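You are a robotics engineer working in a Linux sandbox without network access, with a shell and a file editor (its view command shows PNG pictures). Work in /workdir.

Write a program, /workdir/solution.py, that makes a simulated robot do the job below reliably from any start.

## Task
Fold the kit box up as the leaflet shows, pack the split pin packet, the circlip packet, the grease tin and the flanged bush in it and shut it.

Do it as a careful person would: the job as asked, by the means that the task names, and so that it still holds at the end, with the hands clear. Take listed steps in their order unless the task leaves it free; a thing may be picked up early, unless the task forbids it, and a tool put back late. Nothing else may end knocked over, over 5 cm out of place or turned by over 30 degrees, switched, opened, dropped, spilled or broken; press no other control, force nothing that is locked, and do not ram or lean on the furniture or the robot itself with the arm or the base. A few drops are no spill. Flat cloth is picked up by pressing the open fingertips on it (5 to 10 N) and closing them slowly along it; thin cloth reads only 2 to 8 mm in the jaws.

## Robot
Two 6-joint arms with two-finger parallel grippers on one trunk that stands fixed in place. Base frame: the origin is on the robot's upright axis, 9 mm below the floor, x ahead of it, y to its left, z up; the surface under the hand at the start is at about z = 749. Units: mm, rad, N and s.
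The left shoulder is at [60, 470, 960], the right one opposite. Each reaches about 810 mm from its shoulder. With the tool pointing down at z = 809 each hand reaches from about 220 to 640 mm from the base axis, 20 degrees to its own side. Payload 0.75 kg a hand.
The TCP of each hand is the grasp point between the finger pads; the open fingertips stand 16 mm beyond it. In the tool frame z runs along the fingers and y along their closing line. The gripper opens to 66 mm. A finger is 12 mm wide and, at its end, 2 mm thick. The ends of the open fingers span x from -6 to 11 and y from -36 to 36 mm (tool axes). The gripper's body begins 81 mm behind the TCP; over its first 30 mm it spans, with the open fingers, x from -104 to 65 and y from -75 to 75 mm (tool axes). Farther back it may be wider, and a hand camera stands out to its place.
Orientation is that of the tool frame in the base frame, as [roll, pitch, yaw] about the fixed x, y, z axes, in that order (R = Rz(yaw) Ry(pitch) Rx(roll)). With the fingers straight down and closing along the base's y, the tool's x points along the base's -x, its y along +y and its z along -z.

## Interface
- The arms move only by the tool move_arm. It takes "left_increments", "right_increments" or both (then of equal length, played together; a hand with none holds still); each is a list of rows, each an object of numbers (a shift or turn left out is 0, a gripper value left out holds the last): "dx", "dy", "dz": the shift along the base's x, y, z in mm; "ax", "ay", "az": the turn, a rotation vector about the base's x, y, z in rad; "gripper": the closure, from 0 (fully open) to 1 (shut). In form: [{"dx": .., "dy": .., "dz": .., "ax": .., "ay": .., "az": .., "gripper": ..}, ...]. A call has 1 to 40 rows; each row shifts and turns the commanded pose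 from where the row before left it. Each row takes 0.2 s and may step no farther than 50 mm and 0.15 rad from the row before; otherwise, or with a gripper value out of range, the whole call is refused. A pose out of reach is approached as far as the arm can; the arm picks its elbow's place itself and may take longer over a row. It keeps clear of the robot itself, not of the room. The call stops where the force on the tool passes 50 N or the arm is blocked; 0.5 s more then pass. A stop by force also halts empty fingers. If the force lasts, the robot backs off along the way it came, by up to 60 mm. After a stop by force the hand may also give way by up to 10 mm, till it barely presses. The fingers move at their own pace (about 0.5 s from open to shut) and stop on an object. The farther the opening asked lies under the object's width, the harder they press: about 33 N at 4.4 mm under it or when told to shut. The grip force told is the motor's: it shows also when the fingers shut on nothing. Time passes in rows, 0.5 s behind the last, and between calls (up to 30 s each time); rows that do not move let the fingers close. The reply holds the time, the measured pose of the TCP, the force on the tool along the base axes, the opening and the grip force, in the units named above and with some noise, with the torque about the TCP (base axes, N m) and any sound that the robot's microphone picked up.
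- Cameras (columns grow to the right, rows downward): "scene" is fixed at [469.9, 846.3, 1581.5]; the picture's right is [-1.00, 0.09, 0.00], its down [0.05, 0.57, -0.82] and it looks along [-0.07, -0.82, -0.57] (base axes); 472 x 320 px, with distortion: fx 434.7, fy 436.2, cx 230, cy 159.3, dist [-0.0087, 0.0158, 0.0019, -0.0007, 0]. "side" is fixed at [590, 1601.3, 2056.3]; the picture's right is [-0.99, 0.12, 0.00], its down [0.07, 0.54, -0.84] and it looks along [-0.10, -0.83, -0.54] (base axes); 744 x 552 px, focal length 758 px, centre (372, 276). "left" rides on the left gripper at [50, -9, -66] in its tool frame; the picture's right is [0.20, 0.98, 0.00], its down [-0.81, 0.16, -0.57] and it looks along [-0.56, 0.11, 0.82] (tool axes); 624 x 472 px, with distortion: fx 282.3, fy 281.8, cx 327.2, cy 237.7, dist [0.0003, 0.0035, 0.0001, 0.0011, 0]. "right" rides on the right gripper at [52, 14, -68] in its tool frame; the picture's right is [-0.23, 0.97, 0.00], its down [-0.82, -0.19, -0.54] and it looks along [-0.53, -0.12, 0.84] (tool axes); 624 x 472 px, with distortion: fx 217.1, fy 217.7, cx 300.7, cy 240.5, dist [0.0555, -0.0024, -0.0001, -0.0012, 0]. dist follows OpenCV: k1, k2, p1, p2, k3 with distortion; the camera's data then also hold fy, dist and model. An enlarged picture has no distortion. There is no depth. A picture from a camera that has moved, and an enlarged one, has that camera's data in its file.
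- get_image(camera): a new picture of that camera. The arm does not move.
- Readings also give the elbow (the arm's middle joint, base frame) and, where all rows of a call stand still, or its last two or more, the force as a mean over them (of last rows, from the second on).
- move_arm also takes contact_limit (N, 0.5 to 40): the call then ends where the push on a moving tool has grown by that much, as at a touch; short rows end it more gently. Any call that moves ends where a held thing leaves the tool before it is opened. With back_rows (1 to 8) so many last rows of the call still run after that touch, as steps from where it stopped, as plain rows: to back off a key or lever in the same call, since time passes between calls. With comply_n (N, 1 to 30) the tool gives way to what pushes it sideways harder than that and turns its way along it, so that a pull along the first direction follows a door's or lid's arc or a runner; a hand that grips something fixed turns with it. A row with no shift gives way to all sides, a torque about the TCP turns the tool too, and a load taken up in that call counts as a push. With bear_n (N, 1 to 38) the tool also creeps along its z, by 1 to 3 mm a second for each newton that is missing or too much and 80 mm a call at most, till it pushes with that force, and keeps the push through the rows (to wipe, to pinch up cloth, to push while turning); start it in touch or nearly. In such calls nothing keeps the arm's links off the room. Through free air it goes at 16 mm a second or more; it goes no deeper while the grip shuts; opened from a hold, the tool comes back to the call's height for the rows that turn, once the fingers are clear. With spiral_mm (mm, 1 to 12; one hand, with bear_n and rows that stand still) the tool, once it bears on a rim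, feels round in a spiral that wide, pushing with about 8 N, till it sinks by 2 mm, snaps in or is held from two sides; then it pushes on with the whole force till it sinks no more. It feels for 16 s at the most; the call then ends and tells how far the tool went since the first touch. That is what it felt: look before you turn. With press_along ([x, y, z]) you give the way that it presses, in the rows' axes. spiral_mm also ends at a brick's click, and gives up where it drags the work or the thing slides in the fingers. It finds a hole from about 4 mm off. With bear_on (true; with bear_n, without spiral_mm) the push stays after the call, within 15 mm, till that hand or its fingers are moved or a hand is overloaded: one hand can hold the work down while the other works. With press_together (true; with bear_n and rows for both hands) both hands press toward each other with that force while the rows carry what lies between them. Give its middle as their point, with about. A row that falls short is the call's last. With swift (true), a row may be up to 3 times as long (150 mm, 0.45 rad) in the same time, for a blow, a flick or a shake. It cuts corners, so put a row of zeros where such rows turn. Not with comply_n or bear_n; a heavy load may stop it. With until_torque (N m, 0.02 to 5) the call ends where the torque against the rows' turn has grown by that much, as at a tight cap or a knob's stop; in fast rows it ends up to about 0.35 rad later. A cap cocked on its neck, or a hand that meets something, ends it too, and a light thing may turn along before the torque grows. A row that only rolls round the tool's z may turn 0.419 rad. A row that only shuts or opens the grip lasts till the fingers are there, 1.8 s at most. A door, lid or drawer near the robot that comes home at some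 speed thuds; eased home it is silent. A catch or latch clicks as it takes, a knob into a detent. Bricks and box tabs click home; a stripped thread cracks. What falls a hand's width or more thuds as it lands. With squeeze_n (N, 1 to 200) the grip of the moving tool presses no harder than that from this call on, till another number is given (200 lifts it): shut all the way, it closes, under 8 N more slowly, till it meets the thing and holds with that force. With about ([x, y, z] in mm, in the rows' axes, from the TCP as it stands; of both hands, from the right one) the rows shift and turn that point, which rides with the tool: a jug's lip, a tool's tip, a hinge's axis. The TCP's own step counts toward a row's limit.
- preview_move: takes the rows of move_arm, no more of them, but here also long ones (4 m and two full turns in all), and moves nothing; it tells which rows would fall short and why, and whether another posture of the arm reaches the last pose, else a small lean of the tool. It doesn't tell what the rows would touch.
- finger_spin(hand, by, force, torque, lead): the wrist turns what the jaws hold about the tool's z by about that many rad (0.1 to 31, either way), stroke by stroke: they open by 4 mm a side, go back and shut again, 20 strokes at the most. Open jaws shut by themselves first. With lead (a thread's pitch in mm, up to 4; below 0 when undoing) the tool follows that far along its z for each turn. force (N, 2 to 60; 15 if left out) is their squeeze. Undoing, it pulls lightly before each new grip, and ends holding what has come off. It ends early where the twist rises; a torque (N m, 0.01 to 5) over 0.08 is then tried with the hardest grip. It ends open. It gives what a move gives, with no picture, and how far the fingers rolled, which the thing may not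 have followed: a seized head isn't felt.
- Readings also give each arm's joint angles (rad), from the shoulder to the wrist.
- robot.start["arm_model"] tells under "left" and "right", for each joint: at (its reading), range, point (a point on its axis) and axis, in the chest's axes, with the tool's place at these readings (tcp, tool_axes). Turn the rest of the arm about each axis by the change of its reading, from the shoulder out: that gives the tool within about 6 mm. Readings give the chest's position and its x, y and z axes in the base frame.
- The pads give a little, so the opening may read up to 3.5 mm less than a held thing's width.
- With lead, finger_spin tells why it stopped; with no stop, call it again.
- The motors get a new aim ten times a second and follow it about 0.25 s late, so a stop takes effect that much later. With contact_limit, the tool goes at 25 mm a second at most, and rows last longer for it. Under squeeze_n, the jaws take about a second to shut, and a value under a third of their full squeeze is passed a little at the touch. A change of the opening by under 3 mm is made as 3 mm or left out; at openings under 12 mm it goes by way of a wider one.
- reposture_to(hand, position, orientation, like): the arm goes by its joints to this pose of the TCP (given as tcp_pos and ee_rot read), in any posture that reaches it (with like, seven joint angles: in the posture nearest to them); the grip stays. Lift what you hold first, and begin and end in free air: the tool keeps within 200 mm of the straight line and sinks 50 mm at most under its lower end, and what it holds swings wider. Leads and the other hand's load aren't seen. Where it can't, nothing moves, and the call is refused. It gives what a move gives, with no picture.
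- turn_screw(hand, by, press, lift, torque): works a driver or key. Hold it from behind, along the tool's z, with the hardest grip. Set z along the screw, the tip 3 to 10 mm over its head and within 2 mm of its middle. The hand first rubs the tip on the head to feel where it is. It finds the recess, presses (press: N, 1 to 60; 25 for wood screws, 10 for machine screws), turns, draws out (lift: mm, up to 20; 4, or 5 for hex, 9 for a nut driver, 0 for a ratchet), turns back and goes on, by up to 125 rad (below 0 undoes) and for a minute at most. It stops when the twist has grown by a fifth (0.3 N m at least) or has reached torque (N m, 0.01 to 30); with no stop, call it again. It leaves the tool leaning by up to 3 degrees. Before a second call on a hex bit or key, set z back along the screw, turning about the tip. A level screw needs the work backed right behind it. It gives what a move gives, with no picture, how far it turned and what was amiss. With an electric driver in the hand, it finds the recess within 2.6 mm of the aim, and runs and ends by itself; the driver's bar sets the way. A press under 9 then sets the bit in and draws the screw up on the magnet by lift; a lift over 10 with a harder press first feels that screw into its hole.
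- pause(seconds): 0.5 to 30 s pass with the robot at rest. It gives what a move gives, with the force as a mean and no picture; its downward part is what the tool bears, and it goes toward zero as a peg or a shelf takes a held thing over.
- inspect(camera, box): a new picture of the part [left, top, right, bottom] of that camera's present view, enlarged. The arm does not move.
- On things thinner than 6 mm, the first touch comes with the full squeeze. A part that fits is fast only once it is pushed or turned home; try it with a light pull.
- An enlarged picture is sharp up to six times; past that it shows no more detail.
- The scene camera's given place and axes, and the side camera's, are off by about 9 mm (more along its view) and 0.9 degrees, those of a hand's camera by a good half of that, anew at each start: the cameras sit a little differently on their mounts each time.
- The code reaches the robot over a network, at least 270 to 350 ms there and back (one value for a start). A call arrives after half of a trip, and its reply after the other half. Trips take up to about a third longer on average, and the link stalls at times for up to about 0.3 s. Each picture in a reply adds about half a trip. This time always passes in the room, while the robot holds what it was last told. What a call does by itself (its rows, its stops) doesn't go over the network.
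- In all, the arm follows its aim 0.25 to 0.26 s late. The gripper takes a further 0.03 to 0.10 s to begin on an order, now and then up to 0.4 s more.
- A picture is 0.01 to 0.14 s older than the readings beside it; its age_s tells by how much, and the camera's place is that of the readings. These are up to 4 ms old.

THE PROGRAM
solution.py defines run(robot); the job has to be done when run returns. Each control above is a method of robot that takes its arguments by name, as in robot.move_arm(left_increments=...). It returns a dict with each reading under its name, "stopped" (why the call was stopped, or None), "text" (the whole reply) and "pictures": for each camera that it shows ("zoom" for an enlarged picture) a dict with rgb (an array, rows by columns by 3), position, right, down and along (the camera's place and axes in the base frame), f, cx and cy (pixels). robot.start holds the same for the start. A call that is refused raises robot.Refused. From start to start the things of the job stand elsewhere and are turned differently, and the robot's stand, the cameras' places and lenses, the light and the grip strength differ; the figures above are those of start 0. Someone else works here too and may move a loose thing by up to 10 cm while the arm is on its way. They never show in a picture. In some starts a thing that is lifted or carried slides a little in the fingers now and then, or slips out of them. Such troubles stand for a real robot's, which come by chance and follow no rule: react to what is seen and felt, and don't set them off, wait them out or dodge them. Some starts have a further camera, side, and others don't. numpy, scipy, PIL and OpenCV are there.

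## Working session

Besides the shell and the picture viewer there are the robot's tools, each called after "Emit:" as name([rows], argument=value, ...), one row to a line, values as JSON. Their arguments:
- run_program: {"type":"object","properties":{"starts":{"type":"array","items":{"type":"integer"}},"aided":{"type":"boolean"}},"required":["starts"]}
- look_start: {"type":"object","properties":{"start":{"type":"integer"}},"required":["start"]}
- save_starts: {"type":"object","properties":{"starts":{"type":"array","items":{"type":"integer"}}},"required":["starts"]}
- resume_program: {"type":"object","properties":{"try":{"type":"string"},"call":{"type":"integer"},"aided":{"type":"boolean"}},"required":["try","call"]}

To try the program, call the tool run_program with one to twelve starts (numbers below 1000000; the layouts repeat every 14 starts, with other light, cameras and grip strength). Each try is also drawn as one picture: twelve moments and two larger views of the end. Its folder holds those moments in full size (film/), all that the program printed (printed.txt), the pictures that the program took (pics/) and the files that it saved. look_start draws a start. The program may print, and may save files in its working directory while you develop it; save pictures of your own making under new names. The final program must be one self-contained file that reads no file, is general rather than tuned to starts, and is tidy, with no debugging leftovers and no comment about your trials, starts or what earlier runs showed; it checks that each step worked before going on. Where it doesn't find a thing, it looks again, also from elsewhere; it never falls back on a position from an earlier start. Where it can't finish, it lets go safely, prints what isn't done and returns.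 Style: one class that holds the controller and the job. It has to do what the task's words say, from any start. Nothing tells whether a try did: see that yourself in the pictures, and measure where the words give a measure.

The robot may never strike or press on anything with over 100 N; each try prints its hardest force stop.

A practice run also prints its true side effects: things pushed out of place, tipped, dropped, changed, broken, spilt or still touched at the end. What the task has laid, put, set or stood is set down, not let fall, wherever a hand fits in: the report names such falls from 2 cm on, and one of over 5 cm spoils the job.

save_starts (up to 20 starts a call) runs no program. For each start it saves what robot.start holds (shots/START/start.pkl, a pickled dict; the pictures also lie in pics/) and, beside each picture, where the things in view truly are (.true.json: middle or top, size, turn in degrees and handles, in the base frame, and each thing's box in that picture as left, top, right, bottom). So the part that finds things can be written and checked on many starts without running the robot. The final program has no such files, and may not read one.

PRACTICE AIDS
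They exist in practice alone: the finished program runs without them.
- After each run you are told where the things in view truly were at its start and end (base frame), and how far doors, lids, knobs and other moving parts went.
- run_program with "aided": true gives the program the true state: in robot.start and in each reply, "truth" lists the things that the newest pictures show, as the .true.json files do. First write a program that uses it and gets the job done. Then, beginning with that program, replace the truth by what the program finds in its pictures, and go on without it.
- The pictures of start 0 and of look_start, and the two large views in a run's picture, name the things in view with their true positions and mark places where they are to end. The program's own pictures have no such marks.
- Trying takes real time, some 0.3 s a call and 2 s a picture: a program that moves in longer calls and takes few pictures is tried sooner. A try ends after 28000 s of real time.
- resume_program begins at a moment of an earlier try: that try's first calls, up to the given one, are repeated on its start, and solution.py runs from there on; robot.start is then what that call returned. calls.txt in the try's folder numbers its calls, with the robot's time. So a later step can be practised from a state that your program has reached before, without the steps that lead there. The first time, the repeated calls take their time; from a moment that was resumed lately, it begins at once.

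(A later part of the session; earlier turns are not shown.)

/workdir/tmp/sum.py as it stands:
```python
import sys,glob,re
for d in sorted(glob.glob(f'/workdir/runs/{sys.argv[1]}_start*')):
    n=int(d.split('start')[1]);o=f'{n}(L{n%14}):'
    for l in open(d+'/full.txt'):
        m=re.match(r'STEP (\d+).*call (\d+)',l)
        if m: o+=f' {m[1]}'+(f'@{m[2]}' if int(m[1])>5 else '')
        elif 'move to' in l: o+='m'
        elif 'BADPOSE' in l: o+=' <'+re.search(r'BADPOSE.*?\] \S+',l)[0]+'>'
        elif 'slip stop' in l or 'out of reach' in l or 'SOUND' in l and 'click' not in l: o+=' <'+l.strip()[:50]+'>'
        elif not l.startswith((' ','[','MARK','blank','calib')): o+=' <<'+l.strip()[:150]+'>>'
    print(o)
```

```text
DONE {'back': 87, 'Rbe': 89, 'Lbe': 90, 'lid': 91, 'Rw': 130, 'Rs': 90, 'Lw': 101, 'Ls': 92, 'top': 88}

start 332: the program ran to its end; ended at 1589 s after 699 calls; force stops 0; side effects: none; picture: runs/128_start332/film.png
truly, at the start (base frame, mm): kit box middle [372.0, -288.0, 734.0], turned -97.0 degrees; split pin packet middle [459.0, 75.0, 745.0], turned -105.0 degrees; kit box inside top [374.0, -288.0, 735.0], turned -97.0 degrees; circlip packet middle [419.0, -6.0, 746.0], turned 93.0 degrees; grease tin middle [335.0, 110.0, 745.0], turned 121.0 degrees; flanged bush middle [297.0, 26.0, 746.0], turned 98.0 degrees; service kit tray middle [373.0, 54.0, 739.0], turned -100.0 degrees; kit box left side middle [388.0, -163.0, 734.0], turned to 0.0 degrees (shut 90.0, open 0.0); kit box left front ear middle [291.0, -151.0, 734.0], turned to -0.0 degrees (shut 90.0, open 0.0); kit box front wall middle [277.0, -276.0, 734.0], turned to -0.0 degrees (shut 90.0, open 0.0); kit box wall top middle [249.0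, -273.0, 734.0], turned to -0.0 degrees (shut 90.0, open 0.0); kit box left back ear middle [483.0, -174.0, 734.0], turned to 0.0 degrees (shut 90.0, open 0.0); kit box inner wall middle [222.0, -270.0, 734.0], turned to -0.0 degrees (shut 90.0, open 0.0); kit box back wall middle [468.0, -299.0, 734.0], turned to -0.0 degrees (shut 90.0, open 0.0); kit box right side middle [357.0, -413.0, 734.0], turned to 0.0 degrees (shut 90.0, open 0.0); kit box right front ear middle [261.0, -401.0, 734.0], turned to -0.0 degrees (shut 90.0, open 0.0)
truly, at the end (base frame, mm): kit box middle [329.0, -199.0, 734.0], turned -135.0 degrees; split pin packet middle [298.0, -246.0, 745.0], turned -38.0 degrees; kit box inside top [330.0, -200.0, 735.0], turned -135.0 degrees; circlip packet middle [369.0, -166.0, 745.0], turned 129.0 degrees; grease tin middle [311.0, -185.0, 744.0], turned 178.0 degrees; flanged bush middle [353.0, -223.0, 745.0], turned -177.0 degrees; kit box right back ear middle [325.0, -300.0, 759.0], turned to 89.4 degrees (shut 90.0, open 0.0); kit box right lid wing middle [266.0, -269.0, 765.0], turned to 99.9 degrees (shut 90.0, open 0.0); kit box back wall middle [381.0, -251.0, 759.0], turned to 87.5 degrees (shut 90.0, open 0.0); kit box lid middle [334.0, -204.0, 783.0], turned to 92.6 degrees (shut 90.0, open 0.0); kit box right side middle [257.0, -271.0, 759.0], turned to 89.8 degrees (shut 90.0, open 0.0); kit box left back ear middle [430.0, -195.0, 759.0], turned to 89.4 degrees (shut 90.0, open 0.0); kit box wall top middle [281.0, -151.0, 783.0], turned to 94.1 degrees (shut 90.0, open 0.0); kit box lid flap middle [286.0, -157.0, 763.0], turned to 87.0 degrees (shut 90.0, open 0.0); kit box inner wall middle [283.0, -154.0, 758.0], turned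 to 85.1 degrees (shut 90.0, open 0.0); kit box left lid wing middle [398.0, -136.0, 765.0], turned to 100.0 degrees (shut 90.0, open 0.0)
truly, parts that move: kit box left side turns from 90 (shut) to 0 (open) degrees: 0 at the start, 0 to 144.1 on the way, 89.8 at the end; kit box left front ear turns from 90 (shut) to 0 (open) degrees: -0 at the start, -17 to 136 on the way, 89.6 at the end; kit box front wall turns from 90 (shut) to 0 (open) degrees: -0 at the start, -0.5 to 91.5 on the way, 89.4 at the end; kit box wall top turns from 90 (shut) to 0 (open) degrees: -0 at the start, -0.1 to 98.3 on the way, 94.1 at the end; kit box left back ear turns from 90 (shut) to 0 (open) degrees: 0 at the start, -17.3 to 137.7 on the way, 89.4 at the end; kit box inner wall turns from 90 (shut) to 0 (open) degrees: -0 at the start, -0.1 to 110 on the way, 85.1 at the end; kit box back wall turns from 90 (shut) to 0 (open) degrees: -0 at the start, -0.6 to 90.5 on the way, 87.5 at the end; kit box right side turns from 90 (shut) to 0 (open) degrees: 0 at the start, 0 to 145.6 on the way, 89.8 at the end
DONE {'Rbe': 89, 'Rw': 100, 'back': 88, 'lid': 93, 'Rs': 90, 'Lbe': 89, 'top': 94, 'Rfe': 90, 'flap': 87, 'inner': 85}

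start 333: the program ran to its end; ended at 1730 s after 760 calls; force stops 0; side effects: none; picture: runs/128_start333/film.png
truly, at the start (base frame, mm): kit box middle [343.0, -208.0, 732.0], turned -101.0 degrees; split pin packet middle [404.0, 72.0, 742.0], turned 59.0 degrees; kit box inside top [345.0, -208.0, 733.0], turned -101.0 degrees; circlip packet middle [377.0, -19.0, 744.0], turned -24.0 degrees; grease tin middle [310.0, 96.0, 743.0], turned 131.0 degrees; flanged bush middle [276.0, 2.0, 743.0], turned 149.0 degrees; kit box back wall middle [438.0, -226.0, 732.0], turned to -0.0 degrees (shut 90.0, open 0.0); kit box lid middle [527.0, -243.0, 732.0], turned to 0.0 degrees (shut 90.0, open 0.0); kit box right back ear middle [414.0, -350.0, 732.0], turned to 0.0 degrees (shut 90.0, open 0.0); kit box left back ear middle [460.0, -102.0, 732.0], turned to 0.0 degrees (shut 90.0, open 0.0); kit box right side middle [320.0, -332.0, 732.0], turned to 0.0 degrees (shut 90.0, open 0.0); kit box left side middle [366.0, -84.0, 732.0], turned to 0.0 degrees (shut 90.0, open 0.0); kit box right lid wing middle [508.0, -357.0, 732.0], turned to 0.0 degrees (shut 90.0, open 0.0); service kit tray middle [333.0, 54.0, 737.0], turned -103.0 degrees; kit box left lid wing middle [551.0, -130.0, 732.0], turned to 0.0 degrees (shut 90.0, open 0.0); kit box front wall middle [248.0, -190.0, 732.0], turned to -0.0 degrees (shut 90.0, open 0.0)
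truly, at the end (base frame, mm): kit box middle [332.0, -193.0, 732.0], turned -152.0 degrees; split pin packet middle [288.0, -229.0, 741.0], turned 124.0 degrees; kit box inside top [332.0, -195.0, 733.0], turned -152.0 degrees; circlip packet middle [387.0, -190.0, 743.0], turned -63.0 degrees; grease tin middle [328.0, -184.0, 743.0], turned 173.0 degrees; flanged bush middle [342.0, -227.0, 743.0], turned -48.0 degrees; kit box right back ear middle [297.0, -288.0, 756.0], turned to 89.4 degrees (shut 90.0, open 0.0); kit box back wall middle [365.0, -258.0, 756.0], turned to 87.5 degrees (shut 90.0, open 0.0); kit box lid middle [335.0, -199.0, 780.0], turned to 93.3 degrees (shut 90.0, open 0.0); kit box right lid wing middle [250.0, -240.0, 761.0], turned to 99.4 degrees (shut 90.0, open 0.0); kit box left back ear middle [429.0, -219.0, 756.0], turned to 89.4 degrees (shut 90.0, open 0.0); kit box right side middle [241.0, -240.0, 756.0], turned to 89.4 degrees (shut 90.0, open 0.0); kit box wall top middle [300.0, -132.0, 781.0], turned to 88.1 degrees (shut 90.0, open 0.0); kit box left lid wing middle [417.0, -154.0, 761.0], turned to 100.4 degrees (shut 90.0, open 0.0); kit box lid flap middle [304.0, -140.0, 759.0], turned to 86.4 degrees (shut 90.0, open 0.0); kit box right front ear middle [236.0, -166.0, 756.0], turned to 89.6 degrees (shut 90.0, open 0.0)
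truly, parts that move: kit box back wall turns from 90 (shut) to 0 (open) degrees: -0 at the start, -1.5 to 88.9 on the way, 87.5 at the end; kit box lid turns from 90 (shut) to 0 (open) degrees: 0 at the start, -0.5 to 93.3 on the way, 93.3 at the end; kit box right back ear turns from 90 (shut) to 0 (open) degrees: 0 at the start, -25.1 to 137.2 on the way, 89.4 at the end; kit box left back ear turns from 90 (shut) to 0 (open) degrees: 0 at the start, -25.8 to 138.6 on the way, 89.4 at the end; kit box right side turns from 90 (shut) to 0 (open) degrees: 0 at the start, 0 to 146.9 on the way, 89.4 at the end; kit box left side turns from 90 (shut) to 0 (open) degrees: 0 at the start, 0 to 147.1 on the way, 89.4 at the end; kit box right lid wing turns from 90 (shut) to 0 (open) degrees: 0 at the start, 0 to 172 on the way, 99.4 at the end; kit box left lid wing turns from 90 (shut) to 0 (open) degrees: 0 at the start, 0 to 172 on the way, 100.4 at the end
DONE {'Rbe': 89, 'back': 88, 'lid': 93, 'Rw': 99, 'Lbe': 89, 'Rs': 89, 'top': 88, 'Lw': 100, 'flap': 86, 'Rfe': 90}

start 334: the program ran to its end; ended at 1584 s after 685 calls; force stops 0; side effects: none; picture: runs/128_start334/film.png
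truly, at the start (base frame, mm): kit box middle [314.0, -124.0, 733.0], turned -106.0 degrees; split pin packet middle [493.0, 189.0, 745.0], turned -153.0 degrees; kit box inside top [316.0, -125.0, 734.0], turned -106.0 degrees; circlip packet middle [491.0, 112.0, 744.0], turned 10.0 degrees; grease tin middle [369.0, 119.0, 743.0], turned 94.0 degrees; flanged bush middle [357.0, 216.0, 744.0], turned -6.0 degrees; kit box back wall middle [407.0, -151.0, 733.0], turned to -0.0 degrees (shut 90.0, open 0.0); kit box left side middle [350.0, -3.0, 733.0], turned to 0.0 degrees (shut 90.0, open 0.0); kit box front wall middle [222.0, -97.0, 733.0], turned to -0.0 degrees (shut 90.0, open 0.0); kit box left back ear middle [442.0, -30.0, 733.0], turned to 0.0 degrees (shut 90.0, open 0.0); kit box wall top middle [195.0, -89.0, 733.0], turned to -0.0 degrees (shut 90.0, open 0.0); service kit tray middle [431.0, 165.0, 738.0], turned -92.0 degrees; kit box left front ear middle [256.0, 24.0, 733.0], turned to -0.0 degrees (shut 90.0, open 0.0); kit box right side middle [279.0, -245.0, 733.0], turned to 0.0 degrees (shut 90.0, open 0.0); kit box lid middle [494.0, -177.0, 733.0], turned to 0.0 degrees (shut 90.0, open 0.0); kit box right back ear middle [371.0, -272.0, 733.0], turned to 0.0 degrees (shut 90.0, open 0.0)
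truly, at the end (base frame, mm): kit box middle [341.0, -87.0, 733.0], turned -149.0 degrees; split pin packet middle [296.0, -115.0, 744.0], turned 121.0 degrees; kit box inside top [342.0, -88.0, 734.0], turned -149.0 degrees; circlip packet middle [390.0, -63.0, 743.0], turned -53.0 degrees; grease tin middle [329.0, -68.0, 742.0], turned 38.0 degrees; flanged bush middle [354.0, -108.0, 743.0], turned 93.0 degrees; kit box right back ear middle [312.0, -184.0, 757.0], turned to 89.4 degrees (shut 90.0, open 0.0); service kit tray middle [431.0, 165.0, 738.0], turned -92.0 degrees; kit box back wall middle [378.0, -149.0, 757.0], turned to 87.5 degrees (shut 90.0, open 0.0); kit box right lid wing middle [262.0, -138.0, 763.0], turned to 99.5 degrees (shut 90.0, open 0.0); kit box right side middle [253.0, -139.0, 757.0], turned to 89.2 degrees (shut 90.0, open 0.0); kit box lid middle [344.0, -93.0, 782.0], turned to 92.5 degrees (shut 90.0, open 0.0); kit box left back ear middle [440.0, -108.0, 757.0], turned to 89.4 degrees (shut 90.0, open 0.0); kit box left front ear middle [368.0, 9.0, 758.0], turned to 89.6 degrees (shut 90.0, open 0.0); kit box wall top middle [306.0, -28.0, 782.0], turned to 89.2 degrees (shut 90.0, open 0.0); kit box right front ear middle [243.0, -65.0, 758.0], turned to 89.6 degrees (shut 90.0, open 0.0)
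truly, parts that move: kit box back wall turns from 90 (shut) to 0 (open) degrees: -0 at the start, -1.2 to 90.4 on the way, 87.5 at the end; kit box left side turns from 90 (shut) to 0 (open) degrees: 0 at the start, 0 to 145.2 on the way, 89.2 at the end; kit box front wall turns from 90 (shut) to 0 (open) degrees: -0 at the start, -0.7 to 91.6 on the way, 89.4 at the end; kit box left back ear turns from 90 (shut) to 0 (open) degrees: 0 at the start, -20.6 to 137.8 on the way, 89.4 at the end; kit box wall top turns from 90 (shut) to 0 (open) degrees: -0 at the start, -0.1 to 98.4 on the way, 89.2 at the end; kit box left front ear turns from 90 (shut) to 0 (open) degrees: -0 at the start, -20.3 to 135.9 on the way, 89.6 at the end; kit box right side turns from 90 (shut) to 0 (open) degrees: 0 at the start, 0 to 145.7 on the way, 89.2 at the end; kit box lid turns from 90 (shut) to 0 (open) degrees: 0 at the start, -1.2 to 92.5 on the way, 92.5 at the end
DONE {'Rbe': 89, 'back': 88, 'Rw': 100, 'Rs': 89, 'lid': 92, 'Lbe': 89, 'Lfe': 90, 'top': 89, 'Rfe': 90}

start 335: the program ran to its end; ended at 2816 s after 1285 calls; force stops 3, the hardest at 66 N; side effects: none; picture: runs/128_start335/film.png
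truly, at the start (base frame, mm): kit box middle [362.0, -285.0, 732.0], turned -101.0 degrees; split pin packet middle [444.0, 26.0, 744.0], turned -66.0 degrees; kit box inside top [364.0, -285.0, 733.0], turned -101.0 degrees; circlip packet middle [462.0, -73.0, 743.0], turned 149.0 degrees; grease tin middle [371.0, 33.0, 743.0], turned -152.0 degrees; flanged bush middle [349.0, -57.0, 743.0], turned -143.0 degrees; service kit tray middle [405.0, -4.0, 737.0], turned -95.0 degrees; kit box left front ear middle [292.0, -142.0, 732.0], turned to -0.0 degrees (shut 90.0, open 0.0); kit box left side middle [387.0, -161.0, 732.0], turned to 0.0 degrees (shut 90.0, open 0.0); kit box back wall middle [457.0, -304.0, 732.0], turned to -0.0 degrees (shut 90.0, open 0.0); kit box front wall middle [268.0, -265.0, 732.0], turned to -0.0 degrees (shut 90.0, open 0.0); kit box wall top middle [241.0, -260.0, 732.0], turned to -0.0 degrees (shut 90.0, open 0.0); kit box left back ear middle [481.0, -180.0, 732.0], turned to 0.0 degrees (shut 90.0, open 0.0); kit box inner wall middle [214.0, -254.0, 732.0], turned to -0.0 degrees (shut 90.0, open 0.0); kit box right side middle [337.0, -408.0, 732.0], turned to 0.0 degrees (shut 90.0, open 0.0); kit box right back ear middle [431.0, -427.0, 732.0], turned to 0.0 degrees (shut 90.0, open 0.0)
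truly, at the end (base frame, mm): kit box middle [332.0, -239.0, 732.0], turned -141.0 degrees; split pin packet middle [376.0, -167.0, 743.0], turned -50.0 degrees; kit box inside top [333.0, -241.0, 733.0], turned -141.0 degrees; circlip packet middle [271.0, -247.0, 742.0], turned -52.0 degrees; grease tin middle [307.0, -218.0, 742.0], turned -43.0 degrees; flanged bush middle [338.0, -185.0, 742.0], turned 83.0 degrees; kit box lid flap middle [423.0, -353.0, 879.0], turned to 81.0 degrees (shut 90.0, open 0.0); kit box right lid wing middle [337.0, -396.0, 815.0], turned to 99.3 degrees (shut 90.0, open 0.0); kit box lid middle [420.0, -350.0, 807.0], turned to 56.2 degrees (shut 90.0, open 0.0); kit box left lid wing middle [484.0, -279.0, 815.0], turned to 100.6 degrees (shut 90.0, open 0.0); kit box right back ear middle [318.0, -340.0, 756.0], turned to 86.1 degrees (shut 90.0, open 0.0); kit box wall top middle [290.0, -186.0, 781.0], turned to 81.7 degrees (shut 90.0, open 0.0); kit box right side middle [253.0, -303.0, 756.0], turned to 90.8 degrees (shut 90.0, open 0.0); kit box left back ear middle [434.0, -248.0, 757.0], turned to 85.5 degrees (shut 90.0, open 0.0); kit box back wall middle [392.0, -314.0, 738.0], turned to 14.3 degrees (shut 90.0, open 0.0); kit box inner wall middle [292.0, -189.0, 758.0], turned to 97.4 degrees (shut 90.0, open 0.0)
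truly, parts that move: kit box left front ear turns from 90 (shut) to 0 (open) degrees: -0 at the start, -17 to 135.7 on the way, 89.6 at the end; kit box left side turns from 90 (shut) to 0 (open) degrees: 0 at the start, 0 to 143.8 on the way, 89.1 at the end; kit box back wall turns from 90 (shut) to 0 (open) degrees: -0 at the start, -0.7 to 67.3 on the way, 14.3 at the end; kit box front wall turns from 90 (shut) to 0 (open) degrees: -0 at the start, -0.1 to 91.6 on the way, 89.5 at the end; kit box wall top turns from 90 (shut) to 0 (open) degrees: -0 at the start, -0.1 to 84.4 on the way, 81.7 at the end; kit box left back ear turns from 90 (shut) to 0 (open) degrees: 0 at the start, -17.3 to 145.9 on the way, 85.5 at the end; kit box inner wall turns from 90 (shut) to 0 (open) degrees: -0 at the start, -0.1 to 112.9 on the way, 97.4 at the end; kit box right side turns from 90 (shut) to 0 (open) degrees: 0 at the start, 0 to 143.1 on the way, 90.8 at the end
shut the lid: a move was stopped in row 1 (right hand): the force on the tool passed its limit at 57 N
shut the lid: the lid did not come along
shut the lid: the lid did not come along
ERROR SystemError('enough') [('run', 8), ('go', 129), ('work', 1459), ('begin', 127)]

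start 336: the program ran to its end; ended at 1591 s after 722 calls; force stops 0; side effects: none; picture: runs/128_start336/film.png
truly, at the start (base frame, mm): kit box middle [269.0, -138.0, 750.0], turned -136.0 degrees; split pin packet middle [563.0, -13.0, 761.0], turned -57.0 degrees; kit box inside top [270.0, -139.0, 752.0], turned -136.0 degrees; circlip packet middle [510.0, -68.0, 761.0], turned -140.0 degrees; grease tin middle [493.0, 52.0, 761.0], turned -48.0 degrees; flanged bush middle [419.0, 29.0, 762.0], turned 90.0 degrees; kit box lid middle [399.0, -273.0, 750.0], turned to 0.0 degrees (shut 90.0, open 0.0); kit box back wall middle [336.0, -207.0, 750.0], turned to -0.0 degrees (shut 90.0, open 0.0); kit box right lid wing middle [317.0, -355.0, 750.0], turned to 0.0 degrees (shut 90.0, open 0.0); kit box left front ear middle [292.0, 20.0, 750.0], turned to -0.0 degrees (shut 90.0, open 0.0); kit box right back ear middle [244.0, -294.0, 750.0], turned to 0.0 degrees (shut 90.0, open 0.0); kit box lid flap middle [458.0, -336.0, 750.0], turned to 0.0 degrees (shut 90.0, open 0.0); kit box left side middle [360.0, -51.0, 750.0], turned to 0.0 degrees (shut 90.0, open 0.0); kit box left lid wing middle [484.0, -195.0, 750.0], turned to 0.0 degrees (shut 90.0, open 0.0); kit box left back ear middle [426.0, -120.0, 750.0], turned to 0.0 degrees (shut 90.0, open 0.0); service kit tray middle [506.0, 17.0, 755.0], turned -134.0 degrees
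truly, at the end (base frame, mm): kit box middle [335.0, -142.0, 750.0], turned -150.0 degrees; split pin packet middle [392.0, -133.0, 760.0], turned -53.0 degrees; kit box inside top [336.0, -143.0, 752.0], turned -150.0 degrees; circlip packet middle [288.0, -175.0, 760.0], turned -53.0 degrees; grease tin middle [325.0, -124.0, 760.0], turned 25.0 degrees; flanged bush middle [353.0, -175.0, 761.0], turned -47.0 degrees; kit box right back ear middle [305.0, -239.0, 775.0], turned to 89.4 degrees (shut 90.0, open 0.0); kit box back wall middle [371.0, -205.0, 775.0], turned to 87.4 degrees (shut 90.0, open 0.0); kit box right lid wing middle [255.0, -193.0, 782.0], turned to 98.7 degrees (shut 90.0, open 0.0); kit box lid middle [338.0, -148.0, 800.0], turned to 91.9 degrees (shut 90.0, open 0.0); kit box right side middle [247.0, -193.0, 775.0], turned to 89.3 degrees (shut 90.0, open 0.0); kit box leaflet middle [433.0, -645.0, 881.0], turned -149.0 degrees; kit box left back ear middle [433.0, -164.0, 775.0], turned to 89.4 degrees (shut 90.0, open 0.0); kit box wall top middle [300.0, -83.0, 799.0], turned to 90.4 degrees (shut 90.0, open 0.0); kit box left lid wing middle [418.0, -98.0, 782.0], turned to 99.9 degrees (shut 90.0, open 0.0); kit box right front ear middle [238.0, -119.0, 775.0], turned to 89.6 degrees (shut 90.0, open 0.0)
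truly, parts that move: kit box lid turns from 90 (shut) to 0 (open) degrees: 0 at the start, -0.9 to 91.9 on the way, 91.9 at the end; kit box back wall turns from 90 (shut) to 0 (open) degrees: -0 at the start, -0.3 to 90.4 on the way, 87.4 at the end; kit box right lid wing turns from 90 (shut) to 0 (open) degrees: 0 at the start, 0 to 172 on the way, 98.7 at the end; kit box left front ear turns from 90 (shut) to 0 (open) degrees: -0 at the start, -18.1 to 137.7 on the way, 89.6 at the end; kit box right back ear turns from 90 (shut) to 0 (open) degrees: 0 at the start, -19.2 to 137.8 on the way, 89.4 at the end; kit box lid flap turns from 90 (shut) to 0 (open) degrees: 0 at the start, 0 to 106.3 on the way, 87.6 at the end; kit box left side turns from 90 (shut) to 0 (open) degrees: 0 at the start, 0 to 144.4 on the way, 89.3 at the end; kit box left lid wing turns from 90 (shut) to 0 (open) degrees: 0 at the start, 0 to 172 on the way, 99.9 at the end
DONE {'Rbe': 89, 'back': 87, 'Rw': 99, 'lid': 92, 'Rs': 89, 'Lbe': 89, 'top': 90, 'Lw': 100, 'Rfe': 90}

start 337: the program ran to its end; ended at 1594 s after 710 calls; force stops 0; side effects: none; picture: runs/128_start337/film.png
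truly, at the start (base frame, mm): kit box middle [300.0, -205.0, 748.0], turned -140.0 degrees; split pin packet middle [506.0, 13.0, 759.0], turned 25.0 degrees; kit box inside top [301.0, -207.0, 749.0], turned -140.0 degrees; circlip packet middle [454.0, -49.0, 759.0], turned 122.0 degrees; grease tin middle [459.0, 66.0, 759.0], turned -58.0 degrees; flanged bush middle [370.0, 21.0, 758.0], turned 106.0 degrees; kit box lid middle [420.0, -349.0, 748.0], turned to 0.0 degrees (shut 90.0, open 0.0); kit box lid flap middle [476.0, -415.0, 748.0], turned to 0.0 degrees (shut 90.0, open 0.0); kit box left lid wing middle [511.0, -277.0, 748.0], turned to 0.0 degrees (shut 90.0, open 0.0); kit box back wall middle [362.0, -279.0, 748.0], turned to -0.0 degrees (shut 90.0, open 0.0); kit box right lid wing middle [334.0, -425.0, 748.0], turned to 0.0 degrees (shut 90.0, open 0.0); kit box left back ear middle [458.0, -198.0, 748.0], turned to 0.0 degrees (shut 90.0, open 0.0); service kit tray middle [453.0, 21.0, 753.0], turned -146.0 degrees; kit box left front ear middle [334.0, -50.0, 748.0], turned to -0.0 degrees (shut 90.0, open 0.0); kit box right back ear middle [265.0, -360.0, 748.0], turned to 0.0 degrees (shut 90.0, open 0.0); kit box left side middle [397.0, -124.0, 748.0], turned to 0.0 degrees (shut 90.0, open 0.0)
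truly, at the end (base frame, mm): kit box middle [334.0, -205.0, 748.0], turned -132.0 degrees; split pin packet middle [303.0, -251.0, 758.0], turned 144.0 degrees; kit box inside top [335.0, -206.0, 749.0], turned -132.0 degrees; circlip packet middle [376.0, -178.0, 759.0], turned 136.0 degrees; grease tin middle [320.0, -193.0, 758.0], turned 30.0 degrees; flanged bush middle [358.0, -230.0, 758.0], turned 32.0 degrees; kit box right back ear middle [335.0, -306.0, 773.0], turned to 89.4 degrees (shut 90.0, open 0.0); kit box right lid wing middle [274.0, -278.0, 779.0], turned to 99.0 degrees (shut 90.0, open 0.0); kit box lid middle [340.0, -210.0, 797.0], turned to 92.5 degrees (shut 90.0, open 0.0); kit box back wall middle [388.0, -254.0, 772.0], turned to 87.4 degrees (shut 90.0, open 0.0); kit box right side middle [266.0, -281.0, 772.0], turned to 89.2 degrees (shut 90.0, open 0.0); kit box left back ear middle [435.0, -196.0, 773.0], turned to 89.4 degrees (shut 90.0, open 0.0); kit box wall top middle [283.0, -159.0, 797.0], turned to 87.5 degrees (shut 90.0, open 0.0); kit box lid flap middle [290.0, -165.0, 777.0], turned to 87.2 degrees (shut 90.0, open 0.0); kit box inner wall middle [286.0, -162.0, 773.0], turned to 91.7 degrees (shut 90.0, open 0.0); kit box front wall middle [281.0, -157.0, 772.0], turned to 89.4 degrees (shut 90.0, open 0.0)
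truly, parts that move: kit box lid turns from 90 (shut) to 0 (open) degrees: 0 at the start, -0.7 to 92.5 on the way, 92.5 at the end; kit box lid flap turns from 90 (shut) to 0 (open) degrees: 0 at the start, 0 to 104.2 on the way, 87.2 at the end; kit box left lid wing turns from 90 (shut) to 0 (open) degrees: 0 at the start, 0 to 172 on the way, 100.1 at the end; kit box back wall turns from 90 (shut) to 0 (open) degrees: -0 at the start, -0.4 to 90.5 on the way, 87.4 at the end; kit box right lid wing turns from 90 (shut) to 0 (open) degrees: 0 at the start, 0 to 172 on the way, 99 at the end; kit box left back ear turns from 90 (shut) to 0 (open) degrees: 0 at the start, -22.7 to 137.1 on the way, 89.4 at the end; kit box left front ear turns from 90 (shut) to 0 (open) degrees: -0 at the start, -22.4 to 134.4 on the way, 89.6 at the end; kit box right back ear turns from 90 (shut) to 0 (open) degrees: 0 at the start, -25 to 137.3 on the way, 89.4 at the end
DONE {'Rbe': 89, 'Rw': 99, 'lid': 92, 'back': 87, 'Rs': 89, 'Lbe': 89, 'top': 88, 'Rfe': 90, 'flap': 87, 'inner': 92}
```

```bash
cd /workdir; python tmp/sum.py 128
```

```text
318(L10): 0 0 1 2 2 3 4m 5 6@267 7@279m 8@318m 9@365m 10@435 11@484m 12@536 13@583 14@619 15@641 16@664 17@687m <<DONE {'Rbe': 89, 'Rw': 100, 'back': 88, 'lid': 93, 'Rs': 89, 'Lbe': 89, 'top': 91, 'Rfe': 90, 'flap': 87, 'inner': 88}>>
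320(L12): 0 1 2m 3 4 5m 6@237 7@249 8@270 9@303 <slip stop 12> 10@370 11@412m 12@471 13@518 14@548m 15@595 16@620 17@644 <<DONE {'Rbe': 89, 'back': 87, 'Rw': 99, 'Rs': 89, 'lid': 92, 'Lbe': 89, 'Lfe': 90, 'Rfe': 90, 'top': 89}>>
322(L0): 0mm 1 2m 3 4 5 6@239 7@252m 8@289 9@323 10@383m 11@437 12@482 13@532 14@575 15@604 16@628 17@656m <<DONE {'Rbe': 89, 'Rw': 98, 'back': 87, 'Rs': 89, 'lid': 92, 'Lbe': 89, 'top': 85, 'flap': 87, 'inner': 94}>>
328(L6): 0 0 1 2m 2 2m 2 2m 2 2 2 <<ERROR SystemError('enough') [('run', 8), ('go', 129), ('work', 1459), ('begin', 127)]>>
330(L8): 0 1 2m 3 4 5 6@214 7@225m 8@262 9@294 <slip stop 13> 10@357 11@409 12@458m 13@513 14@554 15@586 16@612m 17@647 <<DONE {'Rbe': 89, 'back': 88, 'Rw': 99, 'Rs': 89, 'lid': 93, 'Lbe': 89, 'Rfe': 90, 'top': 87}>>
331(L9): 0 1 2m 3 4 5 6@212 7@226m 8@264 9@296 <slip stop 4> 10@358 11@406m 12@466 13@516 14@565m 15@602 16@631 16@643 <<pack part 4 of 4: the part is not seen in the box>> 16@712 <<pack part 4 of 4: the part did not go into the box>> 16@801 <<pack part 4 of 4: the part did not go into the box>> 16@886 <<pack part 4 of 4: the part did not go into the box>> 16@975 <<pack part 4 of 4: the right hand has no hold>> 16@1050 17@1091 17@1160 <<DONE {'back': 87, 'Rbe': 89, 'Lbe': 90, 'lid': 91, 'Rw': 130, 'Rs': 90, 'Lw': 101, 'Ls': 92, 'top': 88}>>
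332(L10): 0 1 2 3 4m 5 6@204 7@216m 8@249 9@282m 10@351 11@399m 12@453 13@504 14@543 15@566 16@590 17@613m <<DONE {'Rbe': 89, 'Rw': 100, 'back': 88, 'lid': 93, 'Rs': 90, 'Lbe': 89, 'top': 94, 'Rfe': 90, 'flap': 87, 'inner': 85}>>
333(L11): 0 1 2m 3 4m 5 6@218m 7@255mm 8@297 9@332m 10@403 11@453 12@500m 13@560 <slip stop 2> 14@600 15@623 16@643 17@671mm <<DONE {'Rbe': 89, 'back': 88, 'lid': 93, 'Rw': 99, 'Lbe': 89, 'Rs': 89, 'top': 88, 'Lw': 100, 'flap': 86, 'Rfe': 90}>>
334(L12): 0 1 2m 3 4 5m 6@227 7@239 8@258 9@288 <slip stop 1> 10@352 11@397m 12@451 13@497 14@530m 15@568 16@595 17@619 <<DONE {'Rbe': 89, 'back': 88, 'Rw': 100, 'Rs': 89, 'lid': 92, 'Lbe': 89, 'Lfe': 90, 'top': 89, 'Rfe': 90}>>
335(L13): 0 1 2 2 3 4m 5 6@242 7@257m 8@295m 9@342m 10@421m 11@485 11@502 12@547 <out of reach left> 12@572 <out of reach left> 12@598m <<raise the back wall: a move was stopped in row 1 (right hand): the force on the tool passed its limit at 50 N>> 12@634 13@686 14@724 15@749 16@773 17@802m 17@889m 17@975m <BADPOSE [-1.7 -8. ] -1.4> 17@1058m <<shut the lid: a move was stopped in row 37 (right hand): the force on the tool passed its limit at 66 N>> <BADPOSE [-12.1 -8.4] 1.1> <BADPOSE [ 9.3 -13.3] -3.4> 17@1105mm <<shut the lid: a move was stopped in row 1 (right hand): the force on the tool passed its limit at 57 N>> <BADPOSE [-0.3 36.6] 0.8> 17@1180m <<shut the lid: the lid did not come along>> 17@1239 <<shut the lid: the lid did not come along>> 17@1285 <<ERROR SystemError('enough') [('run', 8), ('go', 129), ('work', 1459), ('begin', 127)]>>
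336(L0): 0mm 1 2m 3 4 5 6@223 7@234m 8@270m 9@311 10@371 11@416 12@462m 13@520 14@557 15@580 16@607 17@638m <<DONE {'Rbe': 89, 'back': 87, 'Rw': 99, 'lid': 92, 'Rs': 89, 'Lbe': 89, 'top': 90, 'Lw': 100, 'Rfe': 90}>>
337(L1): 0mm 1 2m 3 4 5 6@224 7@236m 8@269 9@300 <slip stop 17> <BADPOSE [-0.6 3.5] -1.0> 10@355 11@400m 12@450 13@498 14@535 15@558 16@583 17@608m 17@681 <<DONE {'Rbe': 89, 'Rw': 99, 'lid': 92, 'back': 87, 'Rs': 89, 'Lbe': 89, 'top': 88, 'Rfe': 90, 'flap': 87, 'inner': 92}>>
```

```bash
cd /workdir; cut -c1-190 runs/128_start328/full.txt | sed -n 1,140p
```

```text
blank scene 0.69
calibration 18 [1.3 2.9 1.  2.5 2.1 2.  1.6 2.5 2.9 2.2 1.5 1.8 0.6 1.  1.7 2.1 1.9 3.1] 2.5
   tray [464.6  16. ] 0.55
   choose l (5, 0) 18
   tray [472.6  12. ] 0.79
STEP 0 fold the left side t=136 call 73
   choose r (1, 45, -20) 12
[77] down: box[0 1 0] y0 t0 | r [-120.3 46.5 3. ] e[ 1.4 1.5 -0.6] F[ 5 -1 18] w65 g0
[79] caught: box[-1 0 0] y0 t0 | r [-122. 46.7 2.8] e[-0.3 1.7 -0.8] F[ 0 -2 34] w58 g5
[81] raised: box[2 2 0] y0 t0 Ls=4 | r [-119.3 47.8 4.3] e[ 2.4 2.8 -1.5] F[-8 -2 23] w58 g9
[82] prised: box[4 3 0] y0 t0 Ls=18 | r [-116.3 47.7 10.7] e[ 3.8 2.7 -1.5] F[-6 0 22] w57 g10
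[83] prised: box[3 3 0] y0 t0 Ls=4 | r [-111.3 47.4 12.5] e[ 7.4 2.4 -3.1] F[ 1 0 28] w47 g0
[84] prised: box[3 3 0] y0 t0 | r [-108.1 47. 17.9] e[ 6.6 2. -3.7] F[ 3 0 28] w46 g0
[92] look 0.75: box[0 0 0] y-0 t0
STEP 0 fold the left side t=177 call 92
   choose r (1, 45, -20) 14
[95] down: box[-1 1 0] y-0 t0 | r [-120.9 46.5 2.9] e[ 0.8 1.5 -0.7] F[ 2 0 16] w66 g0
[97] caught: box[-1 0 0] y-0 t0 | r [-122.1 46.9 2.8] e[-0.4 1.9 -0.9] F[-2 -3 30] w58 g6
[98] raised: box[4 4 0] y1 t0 Ls=7 | r [-116.7 48.8 4. ] e[ 5. 3.8 -1.8] F[-11 -2 34] w58 g8
[99] prised: box[7 6 0] y2 t0 Ls=22 | r [-113.1 48.9 10.1] e[ 7. 3.9 -2. ] F[-9 0 36] w57 g6
[100] prised: box[7 6 0] y2 t0 Ls=30 | r [-111.3 48.8 14.1] e[ 7.4 3.8 -1.5] F[-4 0 37] w56 g7
[101] prised: box[8 5 0] y2 t0 Ls=45 | r [-109.8 48.8 19.7] e[ 5. 3.8 -1.9] F[-4 1 29] w51 g4
[109] look 0.70: box[0 0 0] y-0 t0 Ls=20
   choose r (1, 0, -20, 10) 18
[117] pinched: box[0 0 1] y-0 t0 Ls=78 | r [-109.3 0.1 37.8] e[-2.2 0.1 1.5] F[-4 0 -1] w2 g26
[118] bent: box[-1 3 0] y-0 t0 Ls=136 | r [-77. 1.5 26.5] e[-1.7 1.5 1.5] F[0 0 5] w2 g26
[125] look 0.62: box[0 0 0] y0 t0 Ls=78
STEP 1 square the left side t=253 call 125
   choose r (1, 0, -20) 18
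[130] stood: box[0 0 0] y0 t0 | r [-89.7 1.5 12.8] e[ 3.5 1.5 -1.4] F[ 2 0 21] w65 g0
[133] flat: box[7 1 0] y0 t0 Lbe=-10 Lfe=-10 Ls=139 | r [-72. 2.4 10.3] e[-1.1 2.4 0.3] F[ 0 0 14] w22 g4
[139] look 0.62: box[0 1 0] y0 t0 Lbe=-0 Lfe=-0 Ls=82
STEP 2 fold the right side t=292 call 139
   move to [ 374. -224.] -110 [-99, (6, 17)]
   choose r (('side', -1), 0, 1, 0) 18
[144] carried: box[-50 57 0] y28 t0 Ls=80 | r [-145. 8.3 30.5] e[-0.3 0.2 1.4] F[4 0 4] w2 g26
[149] look 0.64: box[0 0 0] y0 t0
   choose r (1, 0, 0) 18
[154] down: box[0 0 0] y0 t0 | r [124.4 -2.6 1. ] e[ 2.7 -2.6 -0.9] F[ 0 -1 12] w66 g0
[156] caught: box[ 3 -1 0] y0 t0 | r [123.7 -2.2 0.8] e[ 2. -2.2 -1. ] F[ 0 -2 21] w58 g6
[157] raised: box[0 2 0] y-1 t0 Rs=4 | r [120.5 -1.7 3. ] e[-1.2 -1.7 -1.1] F[ 6 -2 20] w58 g10
[158] prised: box[-2 3 0] y-1 t0 Rs=0 | r [113.4 -1.7 7.8] e[-6.7 -1.7 -2.7] F[ 4 0 18] w48 g0
[159] prised: box[-3 2 0] y-1 t0 | r [112.3 -1.9 10.6] e[-6.3 -1.9 -3.4] F[ 5 1 19] w48 g0
[160] prised: box[-3 3 0] y-1 t0 | r [107.8 -2.1 15.6] e[-7. -2.1 -4.5] F[ 8 -1 24] w46 g0
[168] look 0.68: box[0 0 0] y-0 t0
STEP 2 fold the right side t=348 call 168
   choose r (1, 0, 0) 18
[172] down: box[0 1 0] y-0 t0 | r [123. -1.6 0.8] e[ 1.4 -1.6 -1.1] F[ 2 -2 14] w66 g0
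[174] caught: box[2 0 0] y-0 t0 | r [122.6 -1.5 0.9] e[ 0.9 -1.5 -1. ] F[ 0 -1 20] w58 g7
[175] raised: box[-4 2 0] y-0 t0 Rs=3 | r [116.9 -1.2 2.4] e[-4.8 -1.2 -1.7] F[ 7 0 25] w58 g8
[176] prised: box[-9 2 0] y-1 t0 Rs=0 | r [106.8 -2.2 7.3] e[-13.4 -2.2 -3.3] F[ 4 1 20] w49 g0
[177] prised: box[-9 2 0] y-1 t0 | r [105.7 -2.2 10.3] e[-13. -2.2 -3.7] F[ 5 0 22] w49 g0
[178] prised: box[-9 2 0] y-1 t0 | r [102.2 -2.3 15.6] e[-12.5 -2.3 -4.6] F[ 7 1 24] w47 g0
[186] look 0.69: box[1 0 0] y0 t0
STEP 2 fold the right side t=381 call 186
   move to [ 374. -248.] -100 [0, (7, 18)]
   choose r (('side', -1), 0, 1, 0) 18
[191] carried: box[27 5 3] y11 t1 Ls=78 | r [-78. -17.2 28.8] e[ 0.6 -0.9 -0.2] F[-6 2 -2] w2 g26
[196] look 0.64: box[0 0 0] y-0 t0
   choose r (1, 0, 0) 18
[200] down: box[0 0 0] y-0 t0 | r [123.8 -2.8 0.4] e[ 2.2 -2.8 -1.1] F[0 0 6] w66 g1
[202] caught: box[4 0 0] y-0 t0 | r [124.1 -2.3 0.4] e[ 2.4 -2.3 -1.1] F[ 3 -3 26] w58 g6
[203] raised: box[-4 3 0] y-1 t0 Rs=4 | r [116.4 -2.1 2.6] e[-5.3 -2.1 -1.5] F[ 7 -1 25] w57 g13
[204] prised: box[-12 4 0] y-1 t0 Rs=0 | r [106.2 -2.1 7.4] e[-14. -2.1 -3.2] F[ 5 1 21] w48 g0
[205] prised: box[-13 3 0] y-2 t0 | r [104.8 -2.6 10.1] e[-13.9 -2.6 -3.9] F[ 6 2 20] w48 g0
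[206] prised: box[-13 3 0] y-2 t0 | r [101.6 -3. 15.1] e[-13.1 -3. -5.1] F[ 5 2 22] w47 g0
[214] look 0.68: box[0 0 0] y0 t0
STEP 2 fold the right side t=445 call 214
   choose r (1, 0, 0) 18
[218] down: box[0 0 0] y0 t0 | r [121.4 -0.4 0.9] e[-0.3 -0.4 -1.1] F[-1 0 1] w65 g0
[220] caught: box[0 0 0] y0 t0 | r [121.5 -0.2 0.9] e[-0.2 -0.2 -1.2] F[-1 -1 17] w57 g2
[221] raised: box[-2 2 0] y-1 t0 Rs=4 | r [118.8 -0.6 2.7] e[-2.9 -0.6 -1.4] F[ 7 -2 24] w57 g7
[222] prised: box[-7 3 0] y-2 t0 Rs=0 | r [110.5 -1.4 7.7] e[-9.6 -1.4 -2.8] F[ 5 1 20] w50 g0
[223] prised: box[-9 3 0] y-2 t0 | r [107.9 -2.1 10.5] e[-10.8 -2.1 -3.5] F[ 6 0 24] w49 g0
[224] prised: box[-9 3 0] y-2 t0 | r [104.5 -2.1 15.8] e[-10.2 -2.1 -4.4] F[ 7 0 25] w48 g0
[232] look 0.67: box[0 0 0] y-0 t0
STEP 2 fold the right side t=478 call 232
   move to [ 386. -224.] -120 [0, (4, 18)]
   choose r (('side', -1), -40, -1, 0) 18
[239] carried: box[-17 2 0] y-17 t0 | r [-132.3 -2.8 29.3] e[-0.7 0.1 0.5] F[ 4 -3 2] w2 g26
[244] look 0.60: box[1 1 0] y0 t0
   choose r (-1, 0, 0) 18
[249] down: box[0 0 0] y0 t0 | r [123.4 -1.4 0.9] e[ 1.7 -1.4 -0.9] F[ 2 -2 16] w65 g0
[251] caught: box[2 0 0] y0 t0 | r [122.8 -0.8 1. ] e[ 1.1 -0.8 -0.9] F[ 1 -1 28] w58 g5
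[252] raised: box[0 1 0] y0 t0 Rs=5 | r [120.2 -0.6 3. ] e[-1.4 -0.6 -1.1] F[ 6 -2 22] w58 g10
[253] prised: box[-4 2 0] y-1 t0 Rs=0 | r [112.3 -0.7 7.7] e[-7.8 -0.7 -2.8] F[ 2 1 14] w48 g0
[254] prised: box[-4 2 0] y-1 t0 | r [111.1 -0.5 10.5] e[-7.5 -0.5 -3.5] F[ 5 -1 19] w47 g0
[255] prised: box[-4 2 0] y-1 t0 | r [107.2 -0.9 15.7] e[-7.5 -0.9 -4.5] F[ 7 1 23] w46 g0
[263] look 0.68: box[0 0 0] y0 t0
STEP 2 fold the right side t=538 call 263
   choose r (-1, -20, 0) 18
[269] down: box[0 0 0] y0 t0 | r [123.7 -21.1 0.8] e[ 2. -1.1 -1.1] F[ 4 0 16] w65 g0
[271] caught: box[ 3 -1 0] y0 t0 | r [122.7 -20.8 0.9] e[ 1.1 -0.8 -1. ] F[ 2 -1 23] w58 g4
[272] raised: box[-4 1 0] y-1 t0 Rs=3 | r [116.1 -20.5 2.6] e[-5.6 -0.5 -1.5] F[ 9 -1 24] w57 g6
[273] prised: box[-11 2 0] y-1 t0 Rs=16 | r [109.3 -20.4 8.3] e[-10.8 -0.4 -2.2] F[ 8 0 27] w56 g7
[274] prised: box[-11 2 0] y-1 t0 Rs=3 | r [104.3 -20.7 10.2] e[-14.4 -0.7 -3.9] F[ 3 1 21] w47 g0
[275] prised: box[-11 2 0] y-1 t0 | r [101. -20.6 15.6] e[-13.7 -0.6 -4.6] F[ 3 1 23] w46 g0
[283] look 0.63: box[0 0 0] y0 t0
STEP 2 fold the right side t=574 call 283
   choose r (-1, 0, 0) 18
[289] down: box[0 0 0] y0 t0 | r [124.5 -1.5 0.6] e[ 2.9 -1.5 -1. ] F[ 1 -1 12] w65 g0
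[291] caught: box[3 0 0] y0 t0 | r [124.5 -0.6 0.5] e[ 2.8 -0.6 -1.1] F[ 3 1 28] w57 g2
[292] raised: box[-7 2 0] y-1 t0 Rs=7 | r [116. -0.9 2.4] e[-5.7 -0.9 -1.7] F[ 8 -1 24] w52 g10
[293] prised: box[-13 2 0] y-1 t0 Rs=20 | r [109.7 -1.3 7.9] e[-10.4 -1.3 -2.6] F[ 7 -1 25] w52 g9
[294] prised: box[-14 2 0] y-1 t0 Rs=27 | r [107.8 -1.6 11. ] e[-10.9 -1.6 -3. ] F[ 7 -1 23] w52 g8
[295] prised: box[-15 1 0] y-1 t0 Rs=42 | r [103.4 -1.6 16.6] e[-11.3 -1.6 -3.6] F[ 7 1 24] w50 g5
[303] look 0.63: box[0 0 0] y0 t0 Rs=17
STEP 2 fold the right side t=609 call 303
ERROR SystemError('enough') [('run', 8), ('go', 129), ('work', 1459), ('begin', 127)]
```

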